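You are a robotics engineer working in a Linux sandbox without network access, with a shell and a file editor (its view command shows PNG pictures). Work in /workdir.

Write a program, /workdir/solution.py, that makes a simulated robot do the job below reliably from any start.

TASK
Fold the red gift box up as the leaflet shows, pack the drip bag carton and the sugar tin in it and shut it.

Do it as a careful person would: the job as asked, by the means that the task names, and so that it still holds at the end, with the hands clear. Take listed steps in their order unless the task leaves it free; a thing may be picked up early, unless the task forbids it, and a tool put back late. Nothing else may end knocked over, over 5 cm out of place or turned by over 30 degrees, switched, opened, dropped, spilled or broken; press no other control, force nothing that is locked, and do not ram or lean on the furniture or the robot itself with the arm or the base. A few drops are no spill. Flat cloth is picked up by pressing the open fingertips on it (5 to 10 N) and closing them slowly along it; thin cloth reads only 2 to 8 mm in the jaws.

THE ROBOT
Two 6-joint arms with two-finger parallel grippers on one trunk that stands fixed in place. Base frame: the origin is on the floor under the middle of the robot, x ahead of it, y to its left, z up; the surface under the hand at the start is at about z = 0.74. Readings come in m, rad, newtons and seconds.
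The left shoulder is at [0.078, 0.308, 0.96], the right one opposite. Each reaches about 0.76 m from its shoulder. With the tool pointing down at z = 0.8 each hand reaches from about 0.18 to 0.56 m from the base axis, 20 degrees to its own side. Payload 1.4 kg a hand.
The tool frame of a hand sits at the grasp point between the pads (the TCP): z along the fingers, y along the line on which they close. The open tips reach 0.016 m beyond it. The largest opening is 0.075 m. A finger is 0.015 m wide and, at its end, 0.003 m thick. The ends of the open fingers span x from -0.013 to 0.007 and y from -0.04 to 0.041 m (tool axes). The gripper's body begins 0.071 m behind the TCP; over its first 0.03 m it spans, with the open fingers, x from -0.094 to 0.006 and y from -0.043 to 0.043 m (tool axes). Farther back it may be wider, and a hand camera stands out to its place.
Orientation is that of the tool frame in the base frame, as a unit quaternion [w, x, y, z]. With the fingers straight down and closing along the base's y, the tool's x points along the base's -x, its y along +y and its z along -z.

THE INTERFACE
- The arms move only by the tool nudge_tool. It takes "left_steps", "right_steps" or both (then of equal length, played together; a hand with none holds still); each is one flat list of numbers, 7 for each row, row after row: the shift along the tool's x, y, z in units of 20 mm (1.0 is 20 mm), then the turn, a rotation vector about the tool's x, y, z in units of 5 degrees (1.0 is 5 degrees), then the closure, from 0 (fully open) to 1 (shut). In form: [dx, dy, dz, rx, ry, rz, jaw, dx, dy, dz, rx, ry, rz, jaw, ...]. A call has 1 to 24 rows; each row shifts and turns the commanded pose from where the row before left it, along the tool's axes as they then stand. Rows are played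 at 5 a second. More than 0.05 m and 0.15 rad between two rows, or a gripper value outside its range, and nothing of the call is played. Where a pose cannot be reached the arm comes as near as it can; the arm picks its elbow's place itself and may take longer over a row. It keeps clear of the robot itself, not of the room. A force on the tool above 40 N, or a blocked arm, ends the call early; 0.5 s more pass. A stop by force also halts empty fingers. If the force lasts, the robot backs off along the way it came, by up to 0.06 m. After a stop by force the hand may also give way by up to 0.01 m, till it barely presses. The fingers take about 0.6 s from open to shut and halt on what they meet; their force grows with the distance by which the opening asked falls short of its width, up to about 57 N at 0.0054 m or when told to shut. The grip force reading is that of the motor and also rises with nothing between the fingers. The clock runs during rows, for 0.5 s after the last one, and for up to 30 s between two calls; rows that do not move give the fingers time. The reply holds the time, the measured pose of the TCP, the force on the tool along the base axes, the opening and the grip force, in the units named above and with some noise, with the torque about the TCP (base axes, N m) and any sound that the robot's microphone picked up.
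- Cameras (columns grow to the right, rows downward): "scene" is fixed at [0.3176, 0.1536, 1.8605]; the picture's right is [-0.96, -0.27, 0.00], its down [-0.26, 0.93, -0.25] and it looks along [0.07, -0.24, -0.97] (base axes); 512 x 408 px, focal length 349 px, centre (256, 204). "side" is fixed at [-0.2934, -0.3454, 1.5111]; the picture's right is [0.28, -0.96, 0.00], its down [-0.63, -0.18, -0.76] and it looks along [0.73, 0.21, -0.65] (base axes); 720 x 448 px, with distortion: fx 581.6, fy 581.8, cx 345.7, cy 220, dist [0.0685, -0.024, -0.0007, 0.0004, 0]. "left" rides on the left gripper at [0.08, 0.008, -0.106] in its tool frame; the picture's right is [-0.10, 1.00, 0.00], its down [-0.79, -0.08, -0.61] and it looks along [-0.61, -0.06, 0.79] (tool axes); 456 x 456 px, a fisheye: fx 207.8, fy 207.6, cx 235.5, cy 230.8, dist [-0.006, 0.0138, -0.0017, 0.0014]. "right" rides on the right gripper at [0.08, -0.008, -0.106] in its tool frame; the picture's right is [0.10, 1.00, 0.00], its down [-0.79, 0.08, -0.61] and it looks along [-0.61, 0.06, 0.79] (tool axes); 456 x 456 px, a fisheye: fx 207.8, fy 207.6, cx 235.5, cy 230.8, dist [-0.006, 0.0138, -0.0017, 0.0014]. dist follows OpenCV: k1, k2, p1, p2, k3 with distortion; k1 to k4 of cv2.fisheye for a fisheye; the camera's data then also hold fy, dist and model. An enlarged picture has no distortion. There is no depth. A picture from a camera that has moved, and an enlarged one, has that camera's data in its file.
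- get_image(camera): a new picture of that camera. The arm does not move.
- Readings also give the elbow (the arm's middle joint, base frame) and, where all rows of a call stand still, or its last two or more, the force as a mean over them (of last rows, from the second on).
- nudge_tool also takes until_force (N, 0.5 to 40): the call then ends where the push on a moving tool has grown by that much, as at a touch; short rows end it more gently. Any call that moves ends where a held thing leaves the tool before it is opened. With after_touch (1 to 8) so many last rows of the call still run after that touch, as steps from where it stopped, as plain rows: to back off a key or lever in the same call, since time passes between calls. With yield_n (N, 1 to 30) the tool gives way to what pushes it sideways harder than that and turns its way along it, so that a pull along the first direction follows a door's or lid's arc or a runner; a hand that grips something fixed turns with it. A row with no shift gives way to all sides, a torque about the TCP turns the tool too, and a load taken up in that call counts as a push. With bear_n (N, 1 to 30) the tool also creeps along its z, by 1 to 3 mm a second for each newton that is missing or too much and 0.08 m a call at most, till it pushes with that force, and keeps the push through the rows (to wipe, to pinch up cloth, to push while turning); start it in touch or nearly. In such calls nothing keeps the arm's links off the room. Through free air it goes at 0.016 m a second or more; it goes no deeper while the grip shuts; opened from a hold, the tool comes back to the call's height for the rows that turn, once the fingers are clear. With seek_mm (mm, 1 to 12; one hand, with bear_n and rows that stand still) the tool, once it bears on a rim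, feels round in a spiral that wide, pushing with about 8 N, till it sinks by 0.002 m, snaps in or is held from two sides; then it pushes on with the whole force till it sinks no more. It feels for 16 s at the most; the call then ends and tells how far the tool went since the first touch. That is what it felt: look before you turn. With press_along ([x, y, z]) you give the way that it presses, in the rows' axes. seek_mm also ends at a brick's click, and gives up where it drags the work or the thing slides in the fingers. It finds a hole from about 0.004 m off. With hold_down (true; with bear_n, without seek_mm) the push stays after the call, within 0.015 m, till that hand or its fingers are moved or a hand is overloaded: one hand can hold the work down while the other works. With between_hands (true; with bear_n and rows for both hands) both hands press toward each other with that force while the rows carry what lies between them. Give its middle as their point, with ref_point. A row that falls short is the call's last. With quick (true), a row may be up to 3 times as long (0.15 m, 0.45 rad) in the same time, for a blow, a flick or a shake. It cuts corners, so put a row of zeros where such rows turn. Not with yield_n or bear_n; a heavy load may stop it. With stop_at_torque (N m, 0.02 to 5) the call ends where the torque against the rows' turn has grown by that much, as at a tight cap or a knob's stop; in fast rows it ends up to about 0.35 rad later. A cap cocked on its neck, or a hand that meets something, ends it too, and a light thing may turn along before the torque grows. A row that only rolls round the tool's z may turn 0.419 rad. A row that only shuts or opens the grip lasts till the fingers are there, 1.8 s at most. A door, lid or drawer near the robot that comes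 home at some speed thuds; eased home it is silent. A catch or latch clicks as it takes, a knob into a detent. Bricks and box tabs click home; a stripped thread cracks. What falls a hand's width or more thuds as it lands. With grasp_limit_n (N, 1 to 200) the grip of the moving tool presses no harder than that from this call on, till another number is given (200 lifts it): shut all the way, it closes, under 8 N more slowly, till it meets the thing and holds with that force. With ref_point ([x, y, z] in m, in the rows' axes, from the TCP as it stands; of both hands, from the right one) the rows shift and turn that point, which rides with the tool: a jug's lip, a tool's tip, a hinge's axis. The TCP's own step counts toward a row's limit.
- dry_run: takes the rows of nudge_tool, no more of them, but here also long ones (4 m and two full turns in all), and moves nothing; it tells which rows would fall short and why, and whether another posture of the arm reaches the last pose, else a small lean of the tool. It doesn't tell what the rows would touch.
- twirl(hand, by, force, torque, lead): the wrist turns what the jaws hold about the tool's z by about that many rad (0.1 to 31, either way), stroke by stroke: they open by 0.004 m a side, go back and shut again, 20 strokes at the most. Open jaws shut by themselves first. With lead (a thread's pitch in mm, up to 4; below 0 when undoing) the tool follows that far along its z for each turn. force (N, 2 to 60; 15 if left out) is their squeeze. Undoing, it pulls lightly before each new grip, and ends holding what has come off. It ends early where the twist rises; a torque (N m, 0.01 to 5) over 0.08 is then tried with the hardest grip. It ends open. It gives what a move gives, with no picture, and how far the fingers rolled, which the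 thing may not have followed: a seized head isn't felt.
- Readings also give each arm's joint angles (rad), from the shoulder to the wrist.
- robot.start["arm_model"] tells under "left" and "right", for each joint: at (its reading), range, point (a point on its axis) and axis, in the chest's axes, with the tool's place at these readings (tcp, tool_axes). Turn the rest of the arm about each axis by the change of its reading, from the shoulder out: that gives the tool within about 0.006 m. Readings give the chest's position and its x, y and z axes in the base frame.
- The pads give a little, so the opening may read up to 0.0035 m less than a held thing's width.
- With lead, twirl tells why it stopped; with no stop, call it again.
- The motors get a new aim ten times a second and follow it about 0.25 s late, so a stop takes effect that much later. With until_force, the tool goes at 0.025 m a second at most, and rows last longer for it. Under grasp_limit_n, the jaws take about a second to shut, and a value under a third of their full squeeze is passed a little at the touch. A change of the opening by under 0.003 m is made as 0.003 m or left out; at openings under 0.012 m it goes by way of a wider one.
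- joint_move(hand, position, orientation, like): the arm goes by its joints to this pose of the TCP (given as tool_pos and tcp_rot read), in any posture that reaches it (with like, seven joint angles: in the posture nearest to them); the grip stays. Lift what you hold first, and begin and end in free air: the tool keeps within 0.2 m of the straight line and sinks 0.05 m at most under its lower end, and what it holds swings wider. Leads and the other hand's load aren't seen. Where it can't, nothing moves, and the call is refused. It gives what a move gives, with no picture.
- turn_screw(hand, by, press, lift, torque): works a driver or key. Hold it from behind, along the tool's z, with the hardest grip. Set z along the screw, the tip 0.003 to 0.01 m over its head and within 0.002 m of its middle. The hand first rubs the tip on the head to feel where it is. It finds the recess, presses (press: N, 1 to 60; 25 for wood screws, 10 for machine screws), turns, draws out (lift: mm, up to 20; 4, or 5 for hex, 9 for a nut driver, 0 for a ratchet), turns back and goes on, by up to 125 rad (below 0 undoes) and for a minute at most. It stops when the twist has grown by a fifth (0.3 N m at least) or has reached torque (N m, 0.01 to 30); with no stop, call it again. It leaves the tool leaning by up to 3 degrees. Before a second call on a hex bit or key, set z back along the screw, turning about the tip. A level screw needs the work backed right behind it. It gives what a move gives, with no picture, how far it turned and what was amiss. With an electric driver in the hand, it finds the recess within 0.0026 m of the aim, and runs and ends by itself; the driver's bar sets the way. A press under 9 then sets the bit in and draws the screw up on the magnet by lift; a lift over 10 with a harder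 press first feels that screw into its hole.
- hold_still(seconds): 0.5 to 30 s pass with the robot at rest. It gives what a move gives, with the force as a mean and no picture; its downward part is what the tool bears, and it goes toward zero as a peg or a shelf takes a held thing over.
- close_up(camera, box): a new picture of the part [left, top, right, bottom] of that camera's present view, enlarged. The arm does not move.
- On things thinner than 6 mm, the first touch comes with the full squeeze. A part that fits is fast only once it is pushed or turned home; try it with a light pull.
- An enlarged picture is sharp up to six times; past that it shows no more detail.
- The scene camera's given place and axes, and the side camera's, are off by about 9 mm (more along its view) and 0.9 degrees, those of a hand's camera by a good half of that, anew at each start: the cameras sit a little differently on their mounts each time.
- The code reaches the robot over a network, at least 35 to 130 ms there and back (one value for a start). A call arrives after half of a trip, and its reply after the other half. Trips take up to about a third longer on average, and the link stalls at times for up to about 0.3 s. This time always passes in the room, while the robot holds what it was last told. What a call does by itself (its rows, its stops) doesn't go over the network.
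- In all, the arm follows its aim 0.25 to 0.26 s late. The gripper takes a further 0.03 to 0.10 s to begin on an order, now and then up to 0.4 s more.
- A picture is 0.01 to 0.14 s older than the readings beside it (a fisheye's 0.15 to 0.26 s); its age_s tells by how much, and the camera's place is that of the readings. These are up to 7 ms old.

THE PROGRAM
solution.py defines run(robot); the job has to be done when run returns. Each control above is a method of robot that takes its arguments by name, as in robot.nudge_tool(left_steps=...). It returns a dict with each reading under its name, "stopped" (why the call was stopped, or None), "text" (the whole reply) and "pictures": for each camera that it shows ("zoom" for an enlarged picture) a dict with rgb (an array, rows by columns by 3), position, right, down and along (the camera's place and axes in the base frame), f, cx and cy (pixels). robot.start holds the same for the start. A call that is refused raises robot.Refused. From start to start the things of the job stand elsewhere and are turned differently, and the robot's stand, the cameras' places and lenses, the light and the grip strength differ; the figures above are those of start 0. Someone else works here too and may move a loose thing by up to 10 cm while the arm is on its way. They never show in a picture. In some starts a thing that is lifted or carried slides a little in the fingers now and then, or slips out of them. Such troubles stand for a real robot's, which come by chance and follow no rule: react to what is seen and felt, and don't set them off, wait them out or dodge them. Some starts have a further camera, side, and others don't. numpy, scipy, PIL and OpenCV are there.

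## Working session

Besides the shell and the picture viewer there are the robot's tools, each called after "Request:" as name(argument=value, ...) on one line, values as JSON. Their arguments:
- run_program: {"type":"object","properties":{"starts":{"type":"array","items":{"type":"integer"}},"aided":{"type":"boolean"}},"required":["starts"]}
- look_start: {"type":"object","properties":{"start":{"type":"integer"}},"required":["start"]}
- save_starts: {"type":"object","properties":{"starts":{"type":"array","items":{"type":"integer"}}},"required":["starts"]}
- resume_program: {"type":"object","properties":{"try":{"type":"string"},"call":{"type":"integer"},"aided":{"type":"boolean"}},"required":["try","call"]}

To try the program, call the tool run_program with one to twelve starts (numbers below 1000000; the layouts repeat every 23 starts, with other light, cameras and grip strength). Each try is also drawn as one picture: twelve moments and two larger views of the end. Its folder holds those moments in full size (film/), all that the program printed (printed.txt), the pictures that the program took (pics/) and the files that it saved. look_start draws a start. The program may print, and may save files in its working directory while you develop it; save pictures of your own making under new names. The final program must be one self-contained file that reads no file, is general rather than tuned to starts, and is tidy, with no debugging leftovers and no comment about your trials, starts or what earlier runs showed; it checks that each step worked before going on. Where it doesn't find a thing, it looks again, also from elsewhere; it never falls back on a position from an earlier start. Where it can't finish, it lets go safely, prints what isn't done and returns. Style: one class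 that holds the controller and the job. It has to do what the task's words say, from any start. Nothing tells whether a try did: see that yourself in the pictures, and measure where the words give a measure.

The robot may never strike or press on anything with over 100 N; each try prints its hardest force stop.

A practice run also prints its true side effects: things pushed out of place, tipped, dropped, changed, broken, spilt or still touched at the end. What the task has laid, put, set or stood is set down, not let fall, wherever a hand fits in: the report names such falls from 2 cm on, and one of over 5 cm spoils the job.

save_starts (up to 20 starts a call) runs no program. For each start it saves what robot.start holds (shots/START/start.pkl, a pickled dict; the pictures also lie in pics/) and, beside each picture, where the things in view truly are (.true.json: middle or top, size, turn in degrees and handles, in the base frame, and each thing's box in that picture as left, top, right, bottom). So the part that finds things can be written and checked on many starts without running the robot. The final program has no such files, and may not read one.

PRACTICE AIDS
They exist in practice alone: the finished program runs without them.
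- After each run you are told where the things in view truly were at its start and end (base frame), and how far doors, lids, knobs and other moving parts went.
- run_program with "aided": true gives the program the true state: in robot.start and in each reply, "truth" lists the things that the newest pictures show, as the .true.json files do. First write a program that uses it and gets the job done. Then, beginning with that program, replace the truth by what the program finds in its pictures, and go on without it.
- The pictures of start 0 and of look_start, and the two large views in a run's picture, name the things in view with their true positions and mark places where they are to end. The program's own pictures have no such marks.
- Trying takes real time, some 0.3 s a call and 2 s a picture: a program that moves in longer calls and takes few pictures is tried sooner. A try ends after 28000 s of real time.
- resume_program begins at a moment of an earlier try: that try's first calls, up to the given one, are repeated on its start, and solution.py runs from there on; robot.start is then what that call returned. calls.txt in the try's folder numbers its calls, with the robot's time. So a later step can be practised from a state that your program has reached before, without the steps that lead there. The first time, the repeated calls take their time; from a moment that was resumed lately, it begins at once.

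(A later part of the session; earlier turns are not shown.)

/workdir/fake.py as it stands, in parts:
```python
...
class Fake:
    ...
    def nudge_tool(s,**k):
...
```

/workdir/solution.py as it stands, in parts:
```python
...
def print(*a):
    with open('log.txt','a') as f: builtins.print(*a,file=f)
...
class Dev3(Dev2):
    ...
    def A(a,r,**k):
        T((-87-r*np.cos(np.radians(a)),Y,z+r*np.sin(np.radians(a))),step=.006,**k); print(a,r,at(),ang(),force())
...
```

```bash
cd /workdir
mkdir -p src; cat > src/a_base.py <<'E'
import numpy as np
import cv2
from scipy.optimize import least_squares
from scipy.spatial.transform import Rotation

HANDS = ('left', 'right')
SIGN = {'left': 1, 'right': -1}
OTHER = {'left': 'right', 'right': 'left'}
UP = np.array([0., 0., 1.])
TIP = np.array([0., 0., 16.])
MAX_OPENING = 75.
STIFFNESS = np.array([80., 80., 80., 10., 10., 10.]) * 1000
JOINTS = [0, 1, 3, 4, 5, 6]


def rot(vector):
    return cv2.Rodrigues(np.asarray(vector, float))[0]


def rotvec(matrix):
    return cv2.Rodrigues(matrix)[0].ravel()


def rx(degrees):
    return rot([np.radians(degrees), 0, 0])


def ry(degrees):
    return rot([0, np.radians(degrees), 0])


def rz(degrees):
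    return rot([0, 0, np.radians(degrees)])


def cos(degrees):
    return np.cos(np.radians(degrees))


def sin(degrees):
    return np.sin(np.radians(degrees))


def wrap(degrees, period=360):
    return (degrees + period / 2) % period - period / 2


def norm(vector):
    return np.linalg.norm(vector, axis=-1)


def cross(a, b):
    return a[..., [1, 2, 0]] * b[..., [2, 0, 1]] - a[..., [2, 0, 1]] * b[..., [1, 2, 0]]


def tool(camera, toward=0., lean=0.):
    """Fingers down, the hand's camera at one azimuth, the hand leaning toward another."""
    return rz(toward) @ ry(lean) @ rz(camera + 180 - toward) @ np.diag([-1., 1., -1.])
E
cat > src/b_arm0.py <<'E'


class Arm:
    def __init__(self, model, chest):
        self.at = np.array(model['at'])[JOINTS]
        self.low, self.high = np.array(model['range'])[JOINTS].T
        self.points = (np.array(model['point'])[JOINTS] + chest) * 1000
        self.axes = np.array(model['axis'])[JOINTS]
        self.axes /= norm(self.axes)[:, None]
        self.tcp = (np.array(model['tcp']) + chest) * 1000
        self.turn = Rotation.from_matrix(np.array(model['tool_axes']).T).as_matrix()

    def chain(self, q):
        R, t = np.eye(3), np.zeros(3)
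        points, axes = np.zeros((6, 3)), np.zeros((6, 3))
        for i in range(6):
            points[i], axes[i] = R @ self.points[i] + t, R @ self.axes[i]
            R = R @ rot(self.axes[i] * (q[i] - self.at[i]))
            t = points[i] - R @ self.points[i]
        return R @ self.tcp + t, R @ self.turn, points, axes

    def solve(self, p, R, q=None):
        if q is None:
            d = p - self.points[0]
            q = np.array([np.arctan2(d[1], d[0]) * self.axes[0, 2], .7, 1.3, 1.1, 1.57, 0.])
            _, R0, _, axes = self.chain(q)
            q[5] = np.clip(rotvec(R @ R0.T) @ axes[5], self.low[5], self.high[5])
        for _ in range(30):
            p0, R0, points, axes = self.chain(q)
            miss = np.r_[p - p0, 200 * rotvec(R @ R0.T)]
            if miss @ miss < 1e-3:
                break
            J = np.r_[cross(axes, p0 - points).T, 200 * axes.T]
            step = np.linalg.solve(J.T @ J + 10 * np.eye(6), J.T @ miss)
            q = np.clip(q + step * min(1, .4 / abs(step).max()), self.low + .03, self.high - .03)
        return q, norm(miss)
E
cat src/a_base.py src/b_arm0.py > solution.py; cat >> solution.py <<'E'
import pickle,sys
sys.path.insert(0,'/workdir')
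def run(robot):
    st=robot.start; A={h:Arm(st['arm_model'][h],np.array(st['chest position'])) for h in HANDS}
    Q={h:A[h].at.copy() for h in HANDS}; log=[]
    def goq(h,q,jaw):
        a=A[h]; p0,R0=a.chain(Q[h])[:2]; p1,R1=a.chain(q)[:2]
        n=int(max(norm(p1-p0)/25,abs(q-Q[h]).sum()/.13))+1; rows=[]
        for i in range(1,n+1):
            p,R=a.chain(Q[h]+(q-Q[h])*i/n)[:2]; rows.append([*(R0.T@(p-p0)/20),*(np.degrees(rotvec(R0.T@R))/5),jaw]); p0,R0=p,R
        rows+=[[0]*6+[jaw]]*2
        for i in range(0,len(rows),24): r=robot.nudge_tool(**{h+'_steps':[float(x) for x in np.ravel(rows[i:i+24])]})
        r['from']=Q[h]; r['cmd']=q; r['hand']=h; Q[h]=q; log.append(r); return r
    for h in HANDS: goq(h,A[h].solve(np.array([270,450*SIGN[h],1000.]),tool(180))[0],1)
    b=st['truth'][0]; c=np.array(b['centre'])*1000; zt=b['foot_top_z'][0]*1000
    cam=st['pictures']['scene']; zooms=[]
    def zoom(p,half):
        d=p-cam['position']*1000; z=d@cam['along']; u=cam['cx']+cam['f']*d@cam['right']/z; v=cam['cy']+cam['f']*d@cam['down']/z; w=half*cam['f']/z
        try: return robot.close_up(camera='scene',box=[int(u-w),int(v-w),int(u+w),int(v+w)])['pictures']['zoom']
        except robot.Refused as e: print(e)
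    zooms.append(robot.get_image(camera='scene')['pictures']['scene'])
    zooms.append(zoom(c+rz(b['yaw'])@[0,60,0],250))
    for x,y in((120,0),(-120,0),(80,170),(-80,170),(0,-50)): zooms.append(zoom(c+rz(b['yaw'])@[x,y,0],125))
    rng=np.random.default_rng(1)
    for h in HANDS:
        a=A[h]; n=0; park=Q[h]
        while n<22:
            p=np.array([rng.uniform(330,520),SIGN[h]*rng.uniform(-60,200),zt+rng.uniform(50,160)]); d=p-a.points[0]; az=np.degrees(np.arctan2(d[1],d[0]))
            R=tool(az+180+rng.uniform(-90,90),az+180+rng.uniform(-120,120),rng.uniform(0,42)); q,e=a.solve(p,R)
            ch=[a.chain(Q[h]+(q-Q[h])*t) for t in np.linspace(0,1,9)]
            if e>.1 or q[2]<.8 or min(k[0][2] for k in ch)<zt+45 or min(k[2][3:,0].min() for k in ch)<240 or (p+R@[100,0,-115])[0]<210: continue
            n+=1; r=goq(h,q,[1,1,0,.5][n%4]); r['pic']=robot.get_image(camera=h)['pictures'][h]
            if n%5==0:
                for s in(1,-1):
                    goq(h,q+s*.05,1); r=goq(h,q,1); r['pic']=robot.get_image(camera=h)['pictures'][h]
            if n in(1,2,3): r['tipzoom']=robot.close_up(camera=h,box=[155,150,315,310])['pictures']['zoom']
        goq(h,park,1)
    pickle.dump((st,log,zooms),open('cal.pkl','wb'))
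E
```

```text
(no output)
```

Request:
run_program(starts=[1,21,11], aided=true)

```text
start 1: the program ran to its end; ended at 349 s after 173 calls; force stops 0; side effects: none; picture: runs/017_start1/film.png
truly, at the start (base frame, m): red gift box middle [0.446, -0.007, 0.747], turned -59.0 degrees; drip bag carton middle [0.507, 0.315, 0.754], turned -146.0 degrees; red gift box inside top [0.45, -0.005, 0.748], turned -59.0 degrees; sugar tin middle [0.461, -0.354, 0.754], turned -160.0 degrees; red gift box left inner wall middle [0.348, 0.154, 0.747], turned to 0.0 degrees (shut 90.0, open 0.0); red gift box left wall top middle [0.365, 0.127, 0.747], turned to 0.0 degrees (shut 90.0, open 0.0)
truly, at the end (base frame, m): red gift box middle [0.446, -0.007, 0.747], turned -59.0 degrees; drip bag carton middle [0.507, 0.315, 0.754], turned -146.0 degrees; red gift box inside top [0.45, -0.005, 0.748], turned -59.0 degrees; sugar tin middle [0.461, -0.354, 0.754], turned -160.0 degrees; red gift box left inner wall middle [0.348, 0.154, 0.747], turned to 0.0 degrees (shut 90.0, open 0.0); red gift box left wall top middle [0.365, 0.127, 0.747], turned to 0.0 degrees (shut 90.0, open 0.0); red gift box right front ear middle [0.435, -0.146, 0.747], turned to -0.0 degrees (shut 90.0, open 0.0); red gift box left back ear middle [0.457, 0.133, 0.747], turned to 0.0 degrees (shut 90.0, open 0.0); red gift box left outer wall middle [0.382, 0.098, 0.747], turned to -0.0 degrees (shut 90.0, open 0.0)
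truly, parts that move: red gift box left inner wall turns from 90 (shut) to 0 (open) degrees: 0 at the start, 0 to 0 on the way, 0 at the end; red gift box left wall top turns from 90 (shut) to 0 (open) degrees: 0 at the start, 0 to 0 on the way, 0 at the end; red gift box left back ear turns from 90 (shut) to 0 (open) degrees: 0 at the start, 0 to 0 on the way, 0 at the end; red gift box left outer wall turns from 90 (shut) to 0 (open) degrees: -0 at the start, -0 to -0 on the way, -0 at the end; red gift box right front ear turns from 90 (shut) to 0 (open) degrees: -0 at the start, -0 to -0 on the way, -0 at the end; red gift box left lid wing turns from 90 (shut) to 0 (open) degrees: 0 at the start, 0 to 0 on the way, 0 at the end; red gift box left front ear turns from 90 (shut) to 0 (open) degrees: -0 at the start, -0 to -0 on the way, -0 at the end; red gift box back wall turns from 90 (shut) to 0 (open) degrees: -0 at the start, -0 to -0 on the way, -0 at the end

start 21: the program ran to its end; ended at 362 s after 173 calls; force stops 0; side effects: none; picture: runs/017_start21/film.png
truly, at the start (base frame, m): red gift box middle [0.458, -0.028, 0.743], turned -107.0 degrees; drip bag carton middle [0.478, 0.31, 0.75], turned 95.0 degrees; red gift box inside top [0.462, -0.029, 0.744], turned -107.0 degrees; sugar tin middle [0.367, -0.343, 0.75], turned -140.0 degrees; red gift box right front ear middle [0.346, -0.112, 0.743], turned to -0.0 degrees (shut 90.0, open 0.0); red gift box right wall top middle [0.412, -0.176, 0.743], turned to 0.0 degrees (shut 90.0, open 0.0); red gift box right outer wall middle [0.422, -0.145, 0.743], turned to -0.0 degrees (shut 90.0, open 0.0); red gift box right inner wall middle [0.403, -0.207, 0.743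], turned to 0.0 degrees (shut 90.0, open 0.0); red gift box front wall middle [0.379, -0.003, 0.743], turned to 0.0 degrees (shut 90.0, open 0.0); red gift box right back ear middle [0.503, -0.16, 0.743], turned to 0.0 degrees (shut 90.0, open 0.0); red gift box left front ear middle [0.413, 0.105, 0.743], turned to -0.0 degrees (shut 90.0, open 0.0); red gift box back wall middle [0.538, -0.052, 0.743], turned to -0.0 degrees (shut 90.0, open 0.0); red gift box left outer wall middle [0.495, 0.09, 0.743], turned to -0.0 degrees (shut 90.0, open 0.0); red gift box right lid wing middle [0.586, -0.175, 0.743], turned to 0.0 degrees (shut 90.0, open 0.0); red gift box left wall top middle [0.504, 0.121, 0.743], turned to 0.0 degrees (shut 90.0, open 0.0); red gift box left inner wall middle [0.514, 0.152, 0.743], turned to 0.0 degrees (shut 90.0, open 0.0)
truly, at the end (base frame, m): red gift box middle [0.458, -0.028, 0.743], turned -107.0 degrees; drip bag carton middle [0.478, 0.31, 0.75], turned 95.0 degrees; red gift box inside top [0.462, -0.029, 0.744], turned -107.0 degrees; sugar tin middle [0.367, -0.343, 0.75], turned -140.0 degrees; red gift box right inner wall middle [0.403, -0.207, 0.743], turned to 0.0 degrees (shut 90.0, open 0.0); red gift box right wall top middle [0.412, -0.176, 0.743], turned to 0.0 degrees (shut 90.0, open 0.0); red gift box right outer wall middle [0.422, -0.145, 0.743], turned to -0.0 degrees (shut 90.0, open 0.0); red gift box right front ear middle [0.346, -0.112, 0.743], turned to -0.0 degrees (shut 90.0, open 0.0)
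truly, parts that move: red gift box right front ear turns from 90 (shut) to 0 (open) degrees: -0 at the start, -0 to -0 on the way, -0 at the end; red gift box right wall top turns from 90 (shut) to 0 (open) degrees: 0 at the start, 0 to 0 on the way, 0 at the end; red gift box right outer wall turns from 90 (shut) to 0 (open) degrees: -0 at the start, -0 to -0 on the way, -0 at the end; red gift box right inner wall turns from 90 (shut) to 0 (open) degrees: 0 at the start, 0 to 0 on the way, 0 at the end; red gift box front wall turns from 90 (shut) to 0 (open) degrees: 0 at the start, 0 to 0 on the way, 0 at the end; red gift box right back ear turns from 90 (shut) to 0 (open) degrees: 0 at the start, 0 to 0 on the way, 0 at the end; red gift box left front ear turns from 90 (shut) to 0 (open) degrees: -0 at the start, -0 to -0 on the way, -0 at the end; red gift box back wall turns from 90 (shut) to 0 (open) degrees: -0 at the start, -0 to -0 on the way, -0 at the end

start 11: the program ran to its end; ended at 356 s after 173 calls; force stops 0; side effects: none; picture: runs/017_start11/film.png
truly, at the start (base frame, m): red gift box middle [0.494, 0.01, 0.733], turned 45.0 degrees; drip bag carton middle [0.363, 0.36, 0.74], turned 77.0 degrees; red gift box inside top [0.491, 0.013, 0.734], turned 45.0 degrees; sugar tin middle [0.417, -0.281, 0.74], turned -50.0 degrees; red gift box left inner wall middle [0.36, -0.122, 0.733], turned to 0.0 degrees (shut 90.0, open 0.0); red gift box tuck flap middle [0.323, 0.183, 0.733], turned to -0.0 degrees (shut 90.0, open 0.0); red gift box left wall top middle [0.383, -0.099, 0.733], turned to 0.0 degrees (shut 90.0, open 0.0); red gift box left outer wall middle [0.407, -0.076, 0.733], turned to -0.0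 degrees (shut 90.0, open 0.0); red gift box lid middle [0.378, 0.128, 0.733], turned to -0.0 degrees (shut 90.0, open 0.0); red gift box left front ear middle [0.471, -0.128, 0.733], turned to -0.0 degrees (shut 90.0, open 0.0); red gift box right lid wing middle [0.451, 0.201, 0.733], turned to 0.0 degrees (shut 90.0, open 0.0); red gift box left back ear middle [0.356, -0.011, 0.733], turned to 0.0 degrees (shut 90.0, open 0.0); red gift box left lid wing middle [0.304, 0.055, 0.733], turned to 0.0 degrees (shut 90.0, open 0.0); red gift box back wall middle [0.435, 0.07, 0.733], turned to -0.0 degrees (shut 90.0, open 0.0); red gift box right back ear middle [0.517, 0.149, 0.733], turned to 0.0 degrees (shut 90.0, open 0.0); red gift box front wall middle [0.553, -0.049, 0.733], turned to 0.0 degrees (shut 90.0, open 0.0)
truly, at the end (base frame, m): red gift box middle [0.494, 0.01, 0.733], turned 45.0 degrees; drip bag carton middle [0.363, 0.36, 0.74], turned 77.0 degrees; red gift box inside top [0.491, 0.013, 0.734], turned 45.0 degrees; sugar tin middle [0.417, -0.281, 0.74], turned -50.0 degrees; red gift box tuck flap middle [0.323, 0.183, 0.733], turned to -0.0 degrees (shut 90.0, open 0.0); red gift box right lid wing middle [0.451, 0.201, 0.733], turned to 0.0 degrees (shut 90.0, open 0.0); red gift box lid middle [0.378, 0.128, 0.733], turned to -0.0 degrees (shut 90.0, open 0.0); red gift box left inner wall middle [0.36, -0.122, 0.733], turned to 0.0 degrees (shut 90.0, open 0.0)
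truly, parts that move: red gift box left inner wall turns from 90 (shut) to 0 (open) degrees: 0 at the start, 0 to 0 on the way, 0 at the end; red gift box tuck flap turns from 90 (shut) to 0 (open) degrees: -0 at the start, -0 to -0 on the way, -0 at the end; red gift box left wall top turns from 90 (shut) to 0 (open) degrees: 0 at the start, 0 to 0 on the way, 0 at the end; red gift box left outer wall turns from 90 (shut) to 0 (open) degrees: -0 at the start, -0 to -0 on the way, -0 at the end; red gift box lid turns from 90 (shut) to 0 (open) degrees: -0 at the start, -0 to -0 on the way, -0 at the end; red gift box left front ear turns from 90 (shut) to 0 (open) degrees: -0 at the start, -0 to -0 on the way, -0 at the end; red gift box right lid wing turns from 90 (shut) to 0 (open) degrees: 0 at the start, 0 to 0 on the way, 0 at the end; red gift box left back ear turns from 90 (shut) to 0 (open) degrees: 0 at the start, 0 to 0 on the way, 0 at the end
```

```bash
cd /workdir && ls -la && ls runs | tail -30 && cat src/a_base.py src/b_arm0.py
```

```text
total 8012
drwxr-xr-x  7 agent agent    4096 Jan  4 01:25 .
drwxr-xr-x 22 root  root     4096 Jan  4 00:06 ..
-rwxr-xr-x  1 agent agent     123 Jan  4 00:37 L
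-rw-r--r--  1 agent agent    2769 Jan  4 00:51 body.py
-rw-r--r--  1 agent agent    2075 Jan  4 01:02 fake.py
-rw-r--r--  1 agent agent     896 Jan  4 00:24 geo.py
-rw-r--r--  1 agent agent    1393 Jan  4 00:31 kin.py
-rw-r--r--  1 agent agent    4231 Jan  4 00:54 lib0.py
-rw-r--r--  1 agent agent     740 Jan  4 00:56 lib1.py
-rw-r--r--  1 agent agent  586781 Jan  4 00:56 m0.png
-rw-r--r--  1 agent agent 3438416 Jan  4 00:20 m1.png
-rw-r--r--  1 agent agent 1207949 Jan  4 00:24 m2.png
-rw-r--r--  1 agent agent     842 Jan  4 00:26 mont.py
drwxr-xr-x  2 agent agent    4096 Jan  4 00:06 pics
drwxr-xr-x 19 agent agent    4096 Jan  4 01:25 runs
drwxr-xr-x 25 agent agent    4096 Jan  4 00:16 shots
-rw-r--r--  1 agent agent    5476 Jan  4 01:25 solution.py
drwxr-xr-x  2 agent agent    4096 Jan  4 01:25 src
drwxr-xr-x  3 agent agent    4096 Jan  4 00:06 start0
-rw-r--r--  1 agent agent 2879058 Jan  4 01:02 state.pkl
-rw-r--r--  1 agent agent    6213 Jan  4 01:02 t.py
003_start1
004_start1
005_start0
006_start9
007_start9
008_start9
009_start9
010_start16
011_start16
012_start16
013_start16
014_start16
015_start16
016_start16
017_start1
017_start11
017_start21
import numpy as np
import cv2
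from scipy.optimize import least_squares
from scipy.spatial.transform import Rotation

HANDS = ('left', 'right')
SIGN = {'left': 1, 'right': -1}
OTHER = {'left': 'right', 'right': 'left'}
UP = np.array([0., 0., 1.])
TIP = np.array([0., 0., 16.])
MAX_OPENING = 75.
STIFFNESS = np.array([80., 80., 80., 10., 10., 10.]) * 1000
JOINTS = [0, 1, 3, 4, 5, 6]


def rot(vector):
    return cv2.Rodrigues(np.asarray(vector, float))[0]


def rotvec(matrix):
    return cv2.Rodrigues(matrix)[0].ravel()


def rx(degrees):
    return rot([np.radians(degrees), 0, 0])


def ry(degrees):
    return rot([0, np.radians(degrees), 0])


def rz(degrees):
    return rot([0, 0, np.radians(degrees)])


def cos(degrees):
    return np.cos(np.radians(degrees))


def sin(degrees):
    return np.sin(np.radians(degrees))


def wrap(degrees, period=360):
    return (degrees + period / 2) % period - period / 2


def norm(vector):
    return np.linalg.norm(vector, axis=-1)


def cross(a, b):
    return a[..., [1, 2, 0]] * b[..., [2, 0, 1]] - a[..., [2, 0, 1]] * b[..., [1, 2, 0]]


def tool(camera, toward=0., lean=0.):
    """Fingers down, the hand's camera at one azimuth, the hand leaning toward another."""
    return rz(toward) @ ry(lean) @ rz(camera + 180 - toward) @ np.diag([-1., 1., -1.])


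class Arm:
    def __init__(self, model, chest):
        self.at = np.array(model['at'])[JOINTS]
        self.low, self.high = np.array(model['range'])[JOINTS].T
        self.points = (np.array(model['point'])[JOINTS] + chest) * 1000
        self.axes = np.array(model['axis'])[JOINTS]
        self.axes /= norm(self.axes)[:, None]
        self.tcp = (np.array(model['tcp']) + chest) * 1000
        self.turn = Rotation.from_matrix(np.array(model['tool_axes']).T).as_matrix()

    def chain(self, q):
        R, t = np.eye(3), np.zeros(3)
        points, axes = np.zeros((6, 3)), np.zeros((6, 3))
        for i in range(6):
            points[i], axes[i] = R @ self.points[i] + t, R @ self.axes[i]
            R = R @ rot(self.axes[i] * (q[i] - self.at[i]))
            t = points[i] - R @ self.points[i]
        return R @ self.tcp + t, R @ self.turn, points, axes

    def solve(self, p, R, q=None):
        if q is None:
            d = p - self.points[0]
            q = np.array([np.arctan2(d[1], d[0]) * self.axes[0, 2], .7, 1.3, 1.1, 1.57, 0.])
            _, R0, _, axes = self.chain(q)
            q[5] = np.clip(rotvec(R @ R0.T) @ axes[5], self.low[5], self.high[5])
        for _ in range(30):
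            p0, R0, points, axes = self.chain(q)
            miss = np.r_[p - p0, 200 * rotvec(R @ R0.T)]
            if miss @ miss < 1e-3:
                break
            J = np.r_[cross(axes, p0 - points).T, 200 * axes.T]
            step = np.linalg.solve(J.T @ J + 10 * np.eye(6), J.T @ miss)
            q = np.clip(q + step * min(1, .4 / abs(step).max()), self.low + .03, self.high - .03)
        return q, norm(miss)
```

```bash
cd /workdir && cat solution.py && cat lib0.py lib1.py kin.py
```

```text
import numpy as np
import cv2
from scipy.optimize import least_squares
from scipy.spatial.transform import Rotation

HANDS = ('left', 'right')
SIGN = {'left': 1, 'right': -1}
OTHER = {'left': 'right', 'right': 'left'}
UP = np.array([0., 0., 1.])
TIP = np.array([0., 0., 16.])
MAX_OPENING = 75.
STIFFNESS = np.array([80., 80., 80., 10., 10., 10.]) * 1000
JOINTS = [0, 1, 3, 4, 5, 6]


def rot(vector):
    return cv2.Rodrigues(np.asarray(vector, float))[0]


def rotvec(matrix):
    return cv2.Rodrigues(matrix)[0].ravel()


def rx(degrees):
    return rot([np.radians(degrees), 0, 0])


def ry(degrees):
    return rot([0, np.radians(degrees), 0])


def rz(degrees):
    return rot([0, 0, np.radians(degrees)])


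def cos(degrees):
    return np.cos(np.radians(degrees))


def sin(degrees):
    return np.sin(np.radians(degrees))


def wrap(degrees, period=360):
    return (degrees + period / 2) % period - period / 2


def norm(vector):
    return np.linalg.norm(vector, axis=-1)


def cross(a, b):
    return a[..., [1, 2, 0]] * b[..., [2, 0, 1]] - a[..., [2, 0, 1]] * b[..., [1, 2, 0]]


def tool(camera, toward=0., lean=0.):
    """Fingers down, the hand's camera at one azimuth, the hand leaning toward another."""
    return rz(toward) @ ry(lean) @ rz(camera + 180 - toward) @ np.diag([-1., 1., -1.])


class Arm:
    def __init__(self, model, chest):
        self.at = np.array(model['at'])[JOINTS]
        self.low, self.high = np.array(model['range'])[JOINTS].T
        self.points = (np.array(model['point'])[JOINTS] + chest) * 1000
        self.axes = np.array(model['axis'])[JOINTS]
        self.axes /= norm(self.axes)[:, None]
        self.tcp = (np.array(model['tcp']) + chest) * 1000
        self.turn = Rotation.from_matrix(np.array(model['tool_axes']).T).as_matrix()

    def chain(self, q):
        R, t = np.eye(3), np.zeros(3)
        points, axes = np.zeros((6, 3)), np.zeros((6, 3))
        for i in range(6):
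            points[i], axes[i] = R @ self.points[i] + t, R @ self.axes[i]
            R = R @ rot(self.axes[i] * (q[i] - self.at[i]))
            t = points[i] - R @ self.points[i]
        return R @ self.tcp + t, R @ self.turn, points, axes

    def solve(self, p, R, q=None):
        if q is None:
            d = p - self.points[0]
            q = np.array([np.arctan2(d[1], d[0]) * self.axes[0, 2], .7, 1.3, 1.1, 1.57, 0.])
            _, R0, _, axes = self.chain(q)
            q[5] = np.clip(rotvec(R @ R0.T) @ axes[5], self.low[5], self.high[5])
        for _ in range(30):
            p0, R0, points, axes = self.chain(q)
            miss = np.r_[p - p0, 200 * rotvec(R @ R0.T)]
            if miss @ miss < 1e-3:
                break
            J = np.r_[cross(axes, p0 - points).T, 200 * axes.T]
            step = np.linalg.solve(J.T @ J + 10 * np.eye(6), J.T @ miss)
            q = np.clip(q + step * min(1, .4 / abs(step).max()), self.low + .03, self.high - .03)
        return q, norm(miss)
import pickle,sys
sys.path.insert(0,'/workdir')
def run(robot):
    st=robot.start; A={h:Arm(st['arm_model'][h],np.array(st['chest position'])) for h in HANDS}
    Q={h:A[h].at.copy() for h in HANDS}; log=[]
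    def goq(h,q,jaw):
        a=A[h]; p0,R0=a.chain(Q[h])[:2]; p1,R1=a.chain(q)[:2]
        n=int(max(norm(p1-p0)/25,abs(q-Q[h]).sum()/.13))+1; rows=[]
        for i in range(1,n+1):
            p,R=a.chain(Q[h]+(q-Q[h])*i/n)[:2]; rows.append([*(R0.T@(p-p0)/20),*(np.degrees(rotvec(R0.T@R))/5),jaw]); p0,R0=p,R
        rows+=[[0]*6+[jaw]]*2
        for i in range(0,len(rows),24): r=robot.nudge_tool(**{h+'_steps':[float(x) for x in np.ravel(rows[i:i+24])]})
        r['from']=Q[h]; r['cmd']=q; r['hand']=h; Q[h]=q; log.append(r); return r
    for h in HANDS: goq(h,A[h].solve(np.array([270,450*SIGN[h],1000.]),tool(180))[0],1)
    b=st['truth'][0]; c=np.array(b['centre'])*1000; zt=b['foot_top_z'][0]*1000
    cam=st['pictures']['scene']; zooms=[]
    def zoom(p,half):
        d=p-cam['position']*1000; z=d@cam['along']; u=cam['cx']+cam['f']*d@cam['right']/z; v=cam['cy']+cam['f']*d@cam['down']/z; w=half*cam['f']/z
        try: return robot.close_up(camera='scene',box=[int(u-w),int(v-w),int(u+w),int(v+w)])['pictures']['zoom']
        except robot.Refused as e: print(e)
    zooms.append(robot.get_image(camera='scene')['pictures']['scene'])
    zooms.append(zoom(c+rz(b['yaw'])@[0,60,0],250))
    for x,y in((120,0),(-120,0),(80,170),(-80,170),(0,-50)): zooms.append(zoom(c+rz(b['yaw'])@[x,y,0],125))
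    rng=np.random.default_rng(1)
    for h in HANDS:
        a=A[h]; n=0; park=Q[h]
        while n<22:
            p=np.array([rng.uniform(330,520),SIGN[h]*rng.uniform(-60,200),zt+rng.uniform(50,160)]); d=p-a.points[0]; az=np.degrees(np.arctan2(d[1],d[0]))
            R=tool(az+180+rng.uniform(-90,90),az+180+rng.uniform(-120,120),rng.uniform(0,42)); q,e=a.solve(p,R)
            ch=[a.chain(Q[h]+(q-Q[h])*t) for t in np.linspace(0,1,9)]
            if e>.1 or q[2]<.8 or min(k[0][2] for k in ch)<zt+45 or min(k[2][3:,0].min() for k in ch)<240 or (p+R@[100,0,-115])[0]<210: continue
            n+=1; r=goq(h,q,[1,1,0,.5][n%4]); r['pic']=robot.get_image(camera=h)['pictures'][h]
            if n%5==0:
                for s in(1,-1):
                    goq(h,q+s*.05,1); r=goq(h,q,1); r['pic']=robot.get_image(camera=h)['pictures'][h]
            if n in(1,2,3): r['tipzoom']=robot.close_up(camera=h,box=[155,150,315,310])['pictures']['zoom']
        goq(h,park,1)
    pickle.dump((st,log,zooms),open('cal.pkl','wb'))
import numpy as np, time, pickle
from scipy.spatial.transform import Rotation as Rot, Slerp
def qR(q): return Rot.from_quat([q[1],q[2],q[3],q[0]]).as_matrix()
def rv(v): return Rot.from_rotvec(v).as_matrix()
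def Rz(a): return rv([0,0,np.radians(a)])
def Ry(a): return rv([0,np.radians(a),0])
def Rx(a): return rv([np.radians(a),0,0])
DOWN=np.diag([-1.,1,-1])
class Dev:
    def __init__(s,robot):
        s.r=robot; s.last=robot.start; s.cmd={}; s.jaw={}
        for h in('left','right'):
            s.cmd[h]=s.pose(h); s.jaw[h]=float(np.clip(1-s.last[h+'_opening']/0.075,0,1))
    def pose(s,h): return np.array(s.last[h+'_tool_pos']),qR(s.last[h+'_tcp_rot'])
    def go(s,h,p=None,R=None,jaw=None,step=0.03,tail=0,**kw):
        p0,R0=s.cmd[h]; p=p0 if p is None else np.array(p,float); R=R0 if R is None else R
        if jaw is not None: s.jaw[h]=jaw
        w=Rot.from_matrix(R0.T@R).as_rotvec()
        n=int(max(1,np.ceil(np.linalg.norm(p-p0)/step),np.ceil(np.linalg.norm(w)/0.13)))
        rows=[]
        for i in range(n):
            Ri=R0@rv(w*i/n)
            rows.append(list(Ri.T@(p-p0)/n/0.02)+list(np.degrees(w)/n/5)+[s.jaw[h]])
        rows+=[[0]*6+[s.jaw[h]]]*tail
        for i in range(0,len(rows),24):
            s.last=s.r.nudge_tool(**{h+'_steps':[float(x) for r in rows[i:i+24] for x in r]},**kw)
        s.cmd[h]=(p,R)
        s.show(h)
        return s.last
    def show(s,h):
        p,R=s.cmd[h]; pm,Rm=s.pose(h)
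        print(h,'t',s.last['t'],'cmd',np.round(p,4),'err mm',np.round((pm-p)*1000,1),'deg',np.round(np.degrees(Rot.from_matrix(Rm@R.T).as_rotvec()),1),'F',s.last[h+'_wrist_force'],s.last[h+'_opening'],s.last['stopped'])
def proj(c,p):
    d=np.array(p)-c['position']; z=d@c['along']
    return np.array([c['cx']+c['f']*(d@c['right'])/z,c['cy']+c['f']*(d@c['down'])/z]),z
def short(n): return ''.join(w[0] for w in n.replace('red gift box ','').split()).upper()
class Dev2(Dev):
    def box(s):
        b=[t for t in s.last['truth'] if t['name']=='red gift box'][0]
        s.B=Rz(b['yaw']); s.o=np.array(b['centre'][:2]+[b['foot_top_z'][0]])
    def g(s,h,p=None,R=None,jaw=None,**kw):
        return s.go(h,None if p is None else s.o+s.B@np.array(p)/1000,None if R is None else s.B@R,jaw,**kw)
    def tip(s,h,p,R,jaw=None,pt=(0,0,16),**kw):
        s.pt=np.array(pt,float)
        return s.g(h,np.array(p)-R@s.pt,R,jaw,**kw)
    def show(s,h):
        pt=getattr(s,'pt',np.zeros(3))/1000
        p,R=s.cmd[h]; pm,Rm=s.pose(h)
        b=[t for t in s.last['truth'] if t['name']=='red gift box']
        print(h[0],s.last['t'],'cmd',np.round(s.B.T@(p+R@pt-s.o)*1000,1),'at',np.round(s.B.T@(pm+Rm@pt-s.o)*1000,1),'F',np.round(s.B.T@s.last[h+'_wrist_force']),s.last[h+'_opening'],s.last['stopped'] or '',
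          *['B%d,%d,%d y%d t%d'%(*np.round(s.B.T@(t['centre']-s.o)*1000),t['yaw'],t['tilt']) for t in b],
          ' '.join(f"{short(t['name'])}={t['now']:.0f}" for t in sorted(s.last['truth'],key=lambda t:t['name']) if abs(t.get('now',0))>0.5), [l for l in s.last['text'].split('\n') if 'sound' in l or 'hear' in l] or '')
    def shot(s,p=(0,0,30),half=0.15,cam='side'):
        c=s.cams[cam]; u,z=proj(c,s.o+s.B@np.array(p)/1000); w=half*c['f']/z
        return s.r.close_up(camera=cam,box=[int(u[0]-w),int(u[1]-w),int(u[0]+w),int(u[1]+w)])
def tool(cam,lean_dir=0,lean=0):
    """cam: azimuth (box frame) of tool +x; the hand leans toward azimuth lean_dir."""
    return Rz(lean_dir)@Ry(lean)@Rz(-lean_dir)@Rz(cam+180)@DOWN
def tipat(d,h):
    p,R=d.pose(h); return d.B.T@(p+R@d.pt/1000-d.o)*1000
def touch(d,h,x,y,R,jaw,z=12,**kw):
    while z>-20:
        d.tip(h,[x,y,z],R,jaw,**kw)
        if tipat(d,h)[2]-z>4: break
        z-=3
    return tipat(d,h)[2]
import builtins
def print(*a):
    with open('log.txt','a') as f: builtins.print(*a,file=f)
def arc(d,h,R,jaw,z,lst,hinge,out,**kw):
    for a,r in lst:
        d.tip(h,np.r_[np.array(hinge)+np.array(out)*r*np.cos(np.radians(a)),z+r*np.sin(np.radians(a))],R,jaw,**kw)
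np.set_printoptions(suppress=True,linewidth=200)
def save(d): pickle.dump({k:v for k,v in d.__dict__.items() if k not in('r','last')},open('state.pkl','wb'))
def load(d,run): d.__dict__.update(pickle.load(open(f'/workdir/runs/{run}/state.pkl','rb')))
KP=np.array([80,80,80,10,10,10.])
class Dev3(Dev2):
    def setup(s,n):
        st=pickle.load(open(f'/workdir/shots/{n}/start.pkl','rb')); s.cams=st['pictures']
        global ARM
        ARM={h:Arm(st['arm_model'][h],np.array(st['chest position'])) for h in('left','right')}; s.rec=[]
    def q(s,h): return np.array(s.last[h+'_joint angles'])[[0,1,3,4,5,6]]
    def push(s,h,p,R,F=(0,0,0),jaw=None,pt=(0,0,16),**kw):
        s.pt=np.array(pt,float); P=s.o+s.B@np.array(p)/1000; R=s.B@R; a=ARM[h]
        q,e=a.ik(P-R@s.pt/1000,R,s.q(h)); _,_,Pj,A=a.fk(q)
        pc,Rc,_,_=a.fk(q+np.cross(A,P-Pj)@(s.B@F)/KP)
        s.go(h,pc,Rc,jaw,**kw)
        s.rec.append((h,s.cmd[h],s.q(h),s.last[h+'_wrist_force'],s.last[h+'_torque'],s.pose(h)))
class Arm:
    def __init__(s,m,chest):
        k=[0,1,3,4,5,6]
        s.at=np.array(m['at'])[k]; s.lo,s.hi=np.array(m['range'])[k].T
        s.pt=np.array(m['point'])[k]+chest; s.ax=np.array(m['axis'])[k]; s.ax/=np.linalg.norm(s.ax,axis=1)[:,None]
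        s.tcp=np.array(m['tcp'])+chest; s.R=Rot.from_matrix(np.array(m['tool_axes']).T).as_matrix()
        s.K=[np.array([[0,-a[2],a[1]],[a[2],0,-a[0]],[-a[1],a[0],0]]) for a in s.ax]; s.K2=[k@k for k in s.K]
    def fk(s,q):
        R=np.eye(3); t=np.zeros(3); P=np.zeros((6,3)); A=np.zeros((6,3))
        for i in range(6):
            P[i]=R@s.pt[i]+t; A[i]=R@s.ax[i]; a=q[i]-s.at[i]
            R=R@(np.eye(3)+np.sin(a)*s.K[i]+(1-np.cos(a))*s.K2[i]); t=P[i]-R@s.pt[i]
        return R@s.tcp+t,R@s.R,P,A
    def ik(s,p,R,q=None):
        if q is None:
            q=np.array([0,0.7,1.3,1.1,1.57,0.]); d=p-s.pt[0]; q[0]=np.arctan2(d[1],d[0])*s.ax[0][2]
            _,R0,_,A=s.fk(q); q[5]=np.clip(Rot.from_matrix(R@R0.T).as_rotvec()@A[5],s.lo[5],s.hi[5])
        q=np.array(q,float)
        for it in range(40):
            p0,R0,P,A=s.fk(q); e=np.r_[p-p0,0.2*Rot.from_matrix(R@R0.T).as_rotvec()]
            if e@e<1e-9: break
            J=np.r_[np.cross(A,p0-P).T,0.2*A.T]
            dq=np.linalg.solve(J.T@J+1e-5*np.eye(6),J.T@e); dq*=min(1,0.4/np.abs(dq).max())
            q=np.clip(q+dq,s.lo,s.hi)
        return q,np.linalg.norm(e)
```

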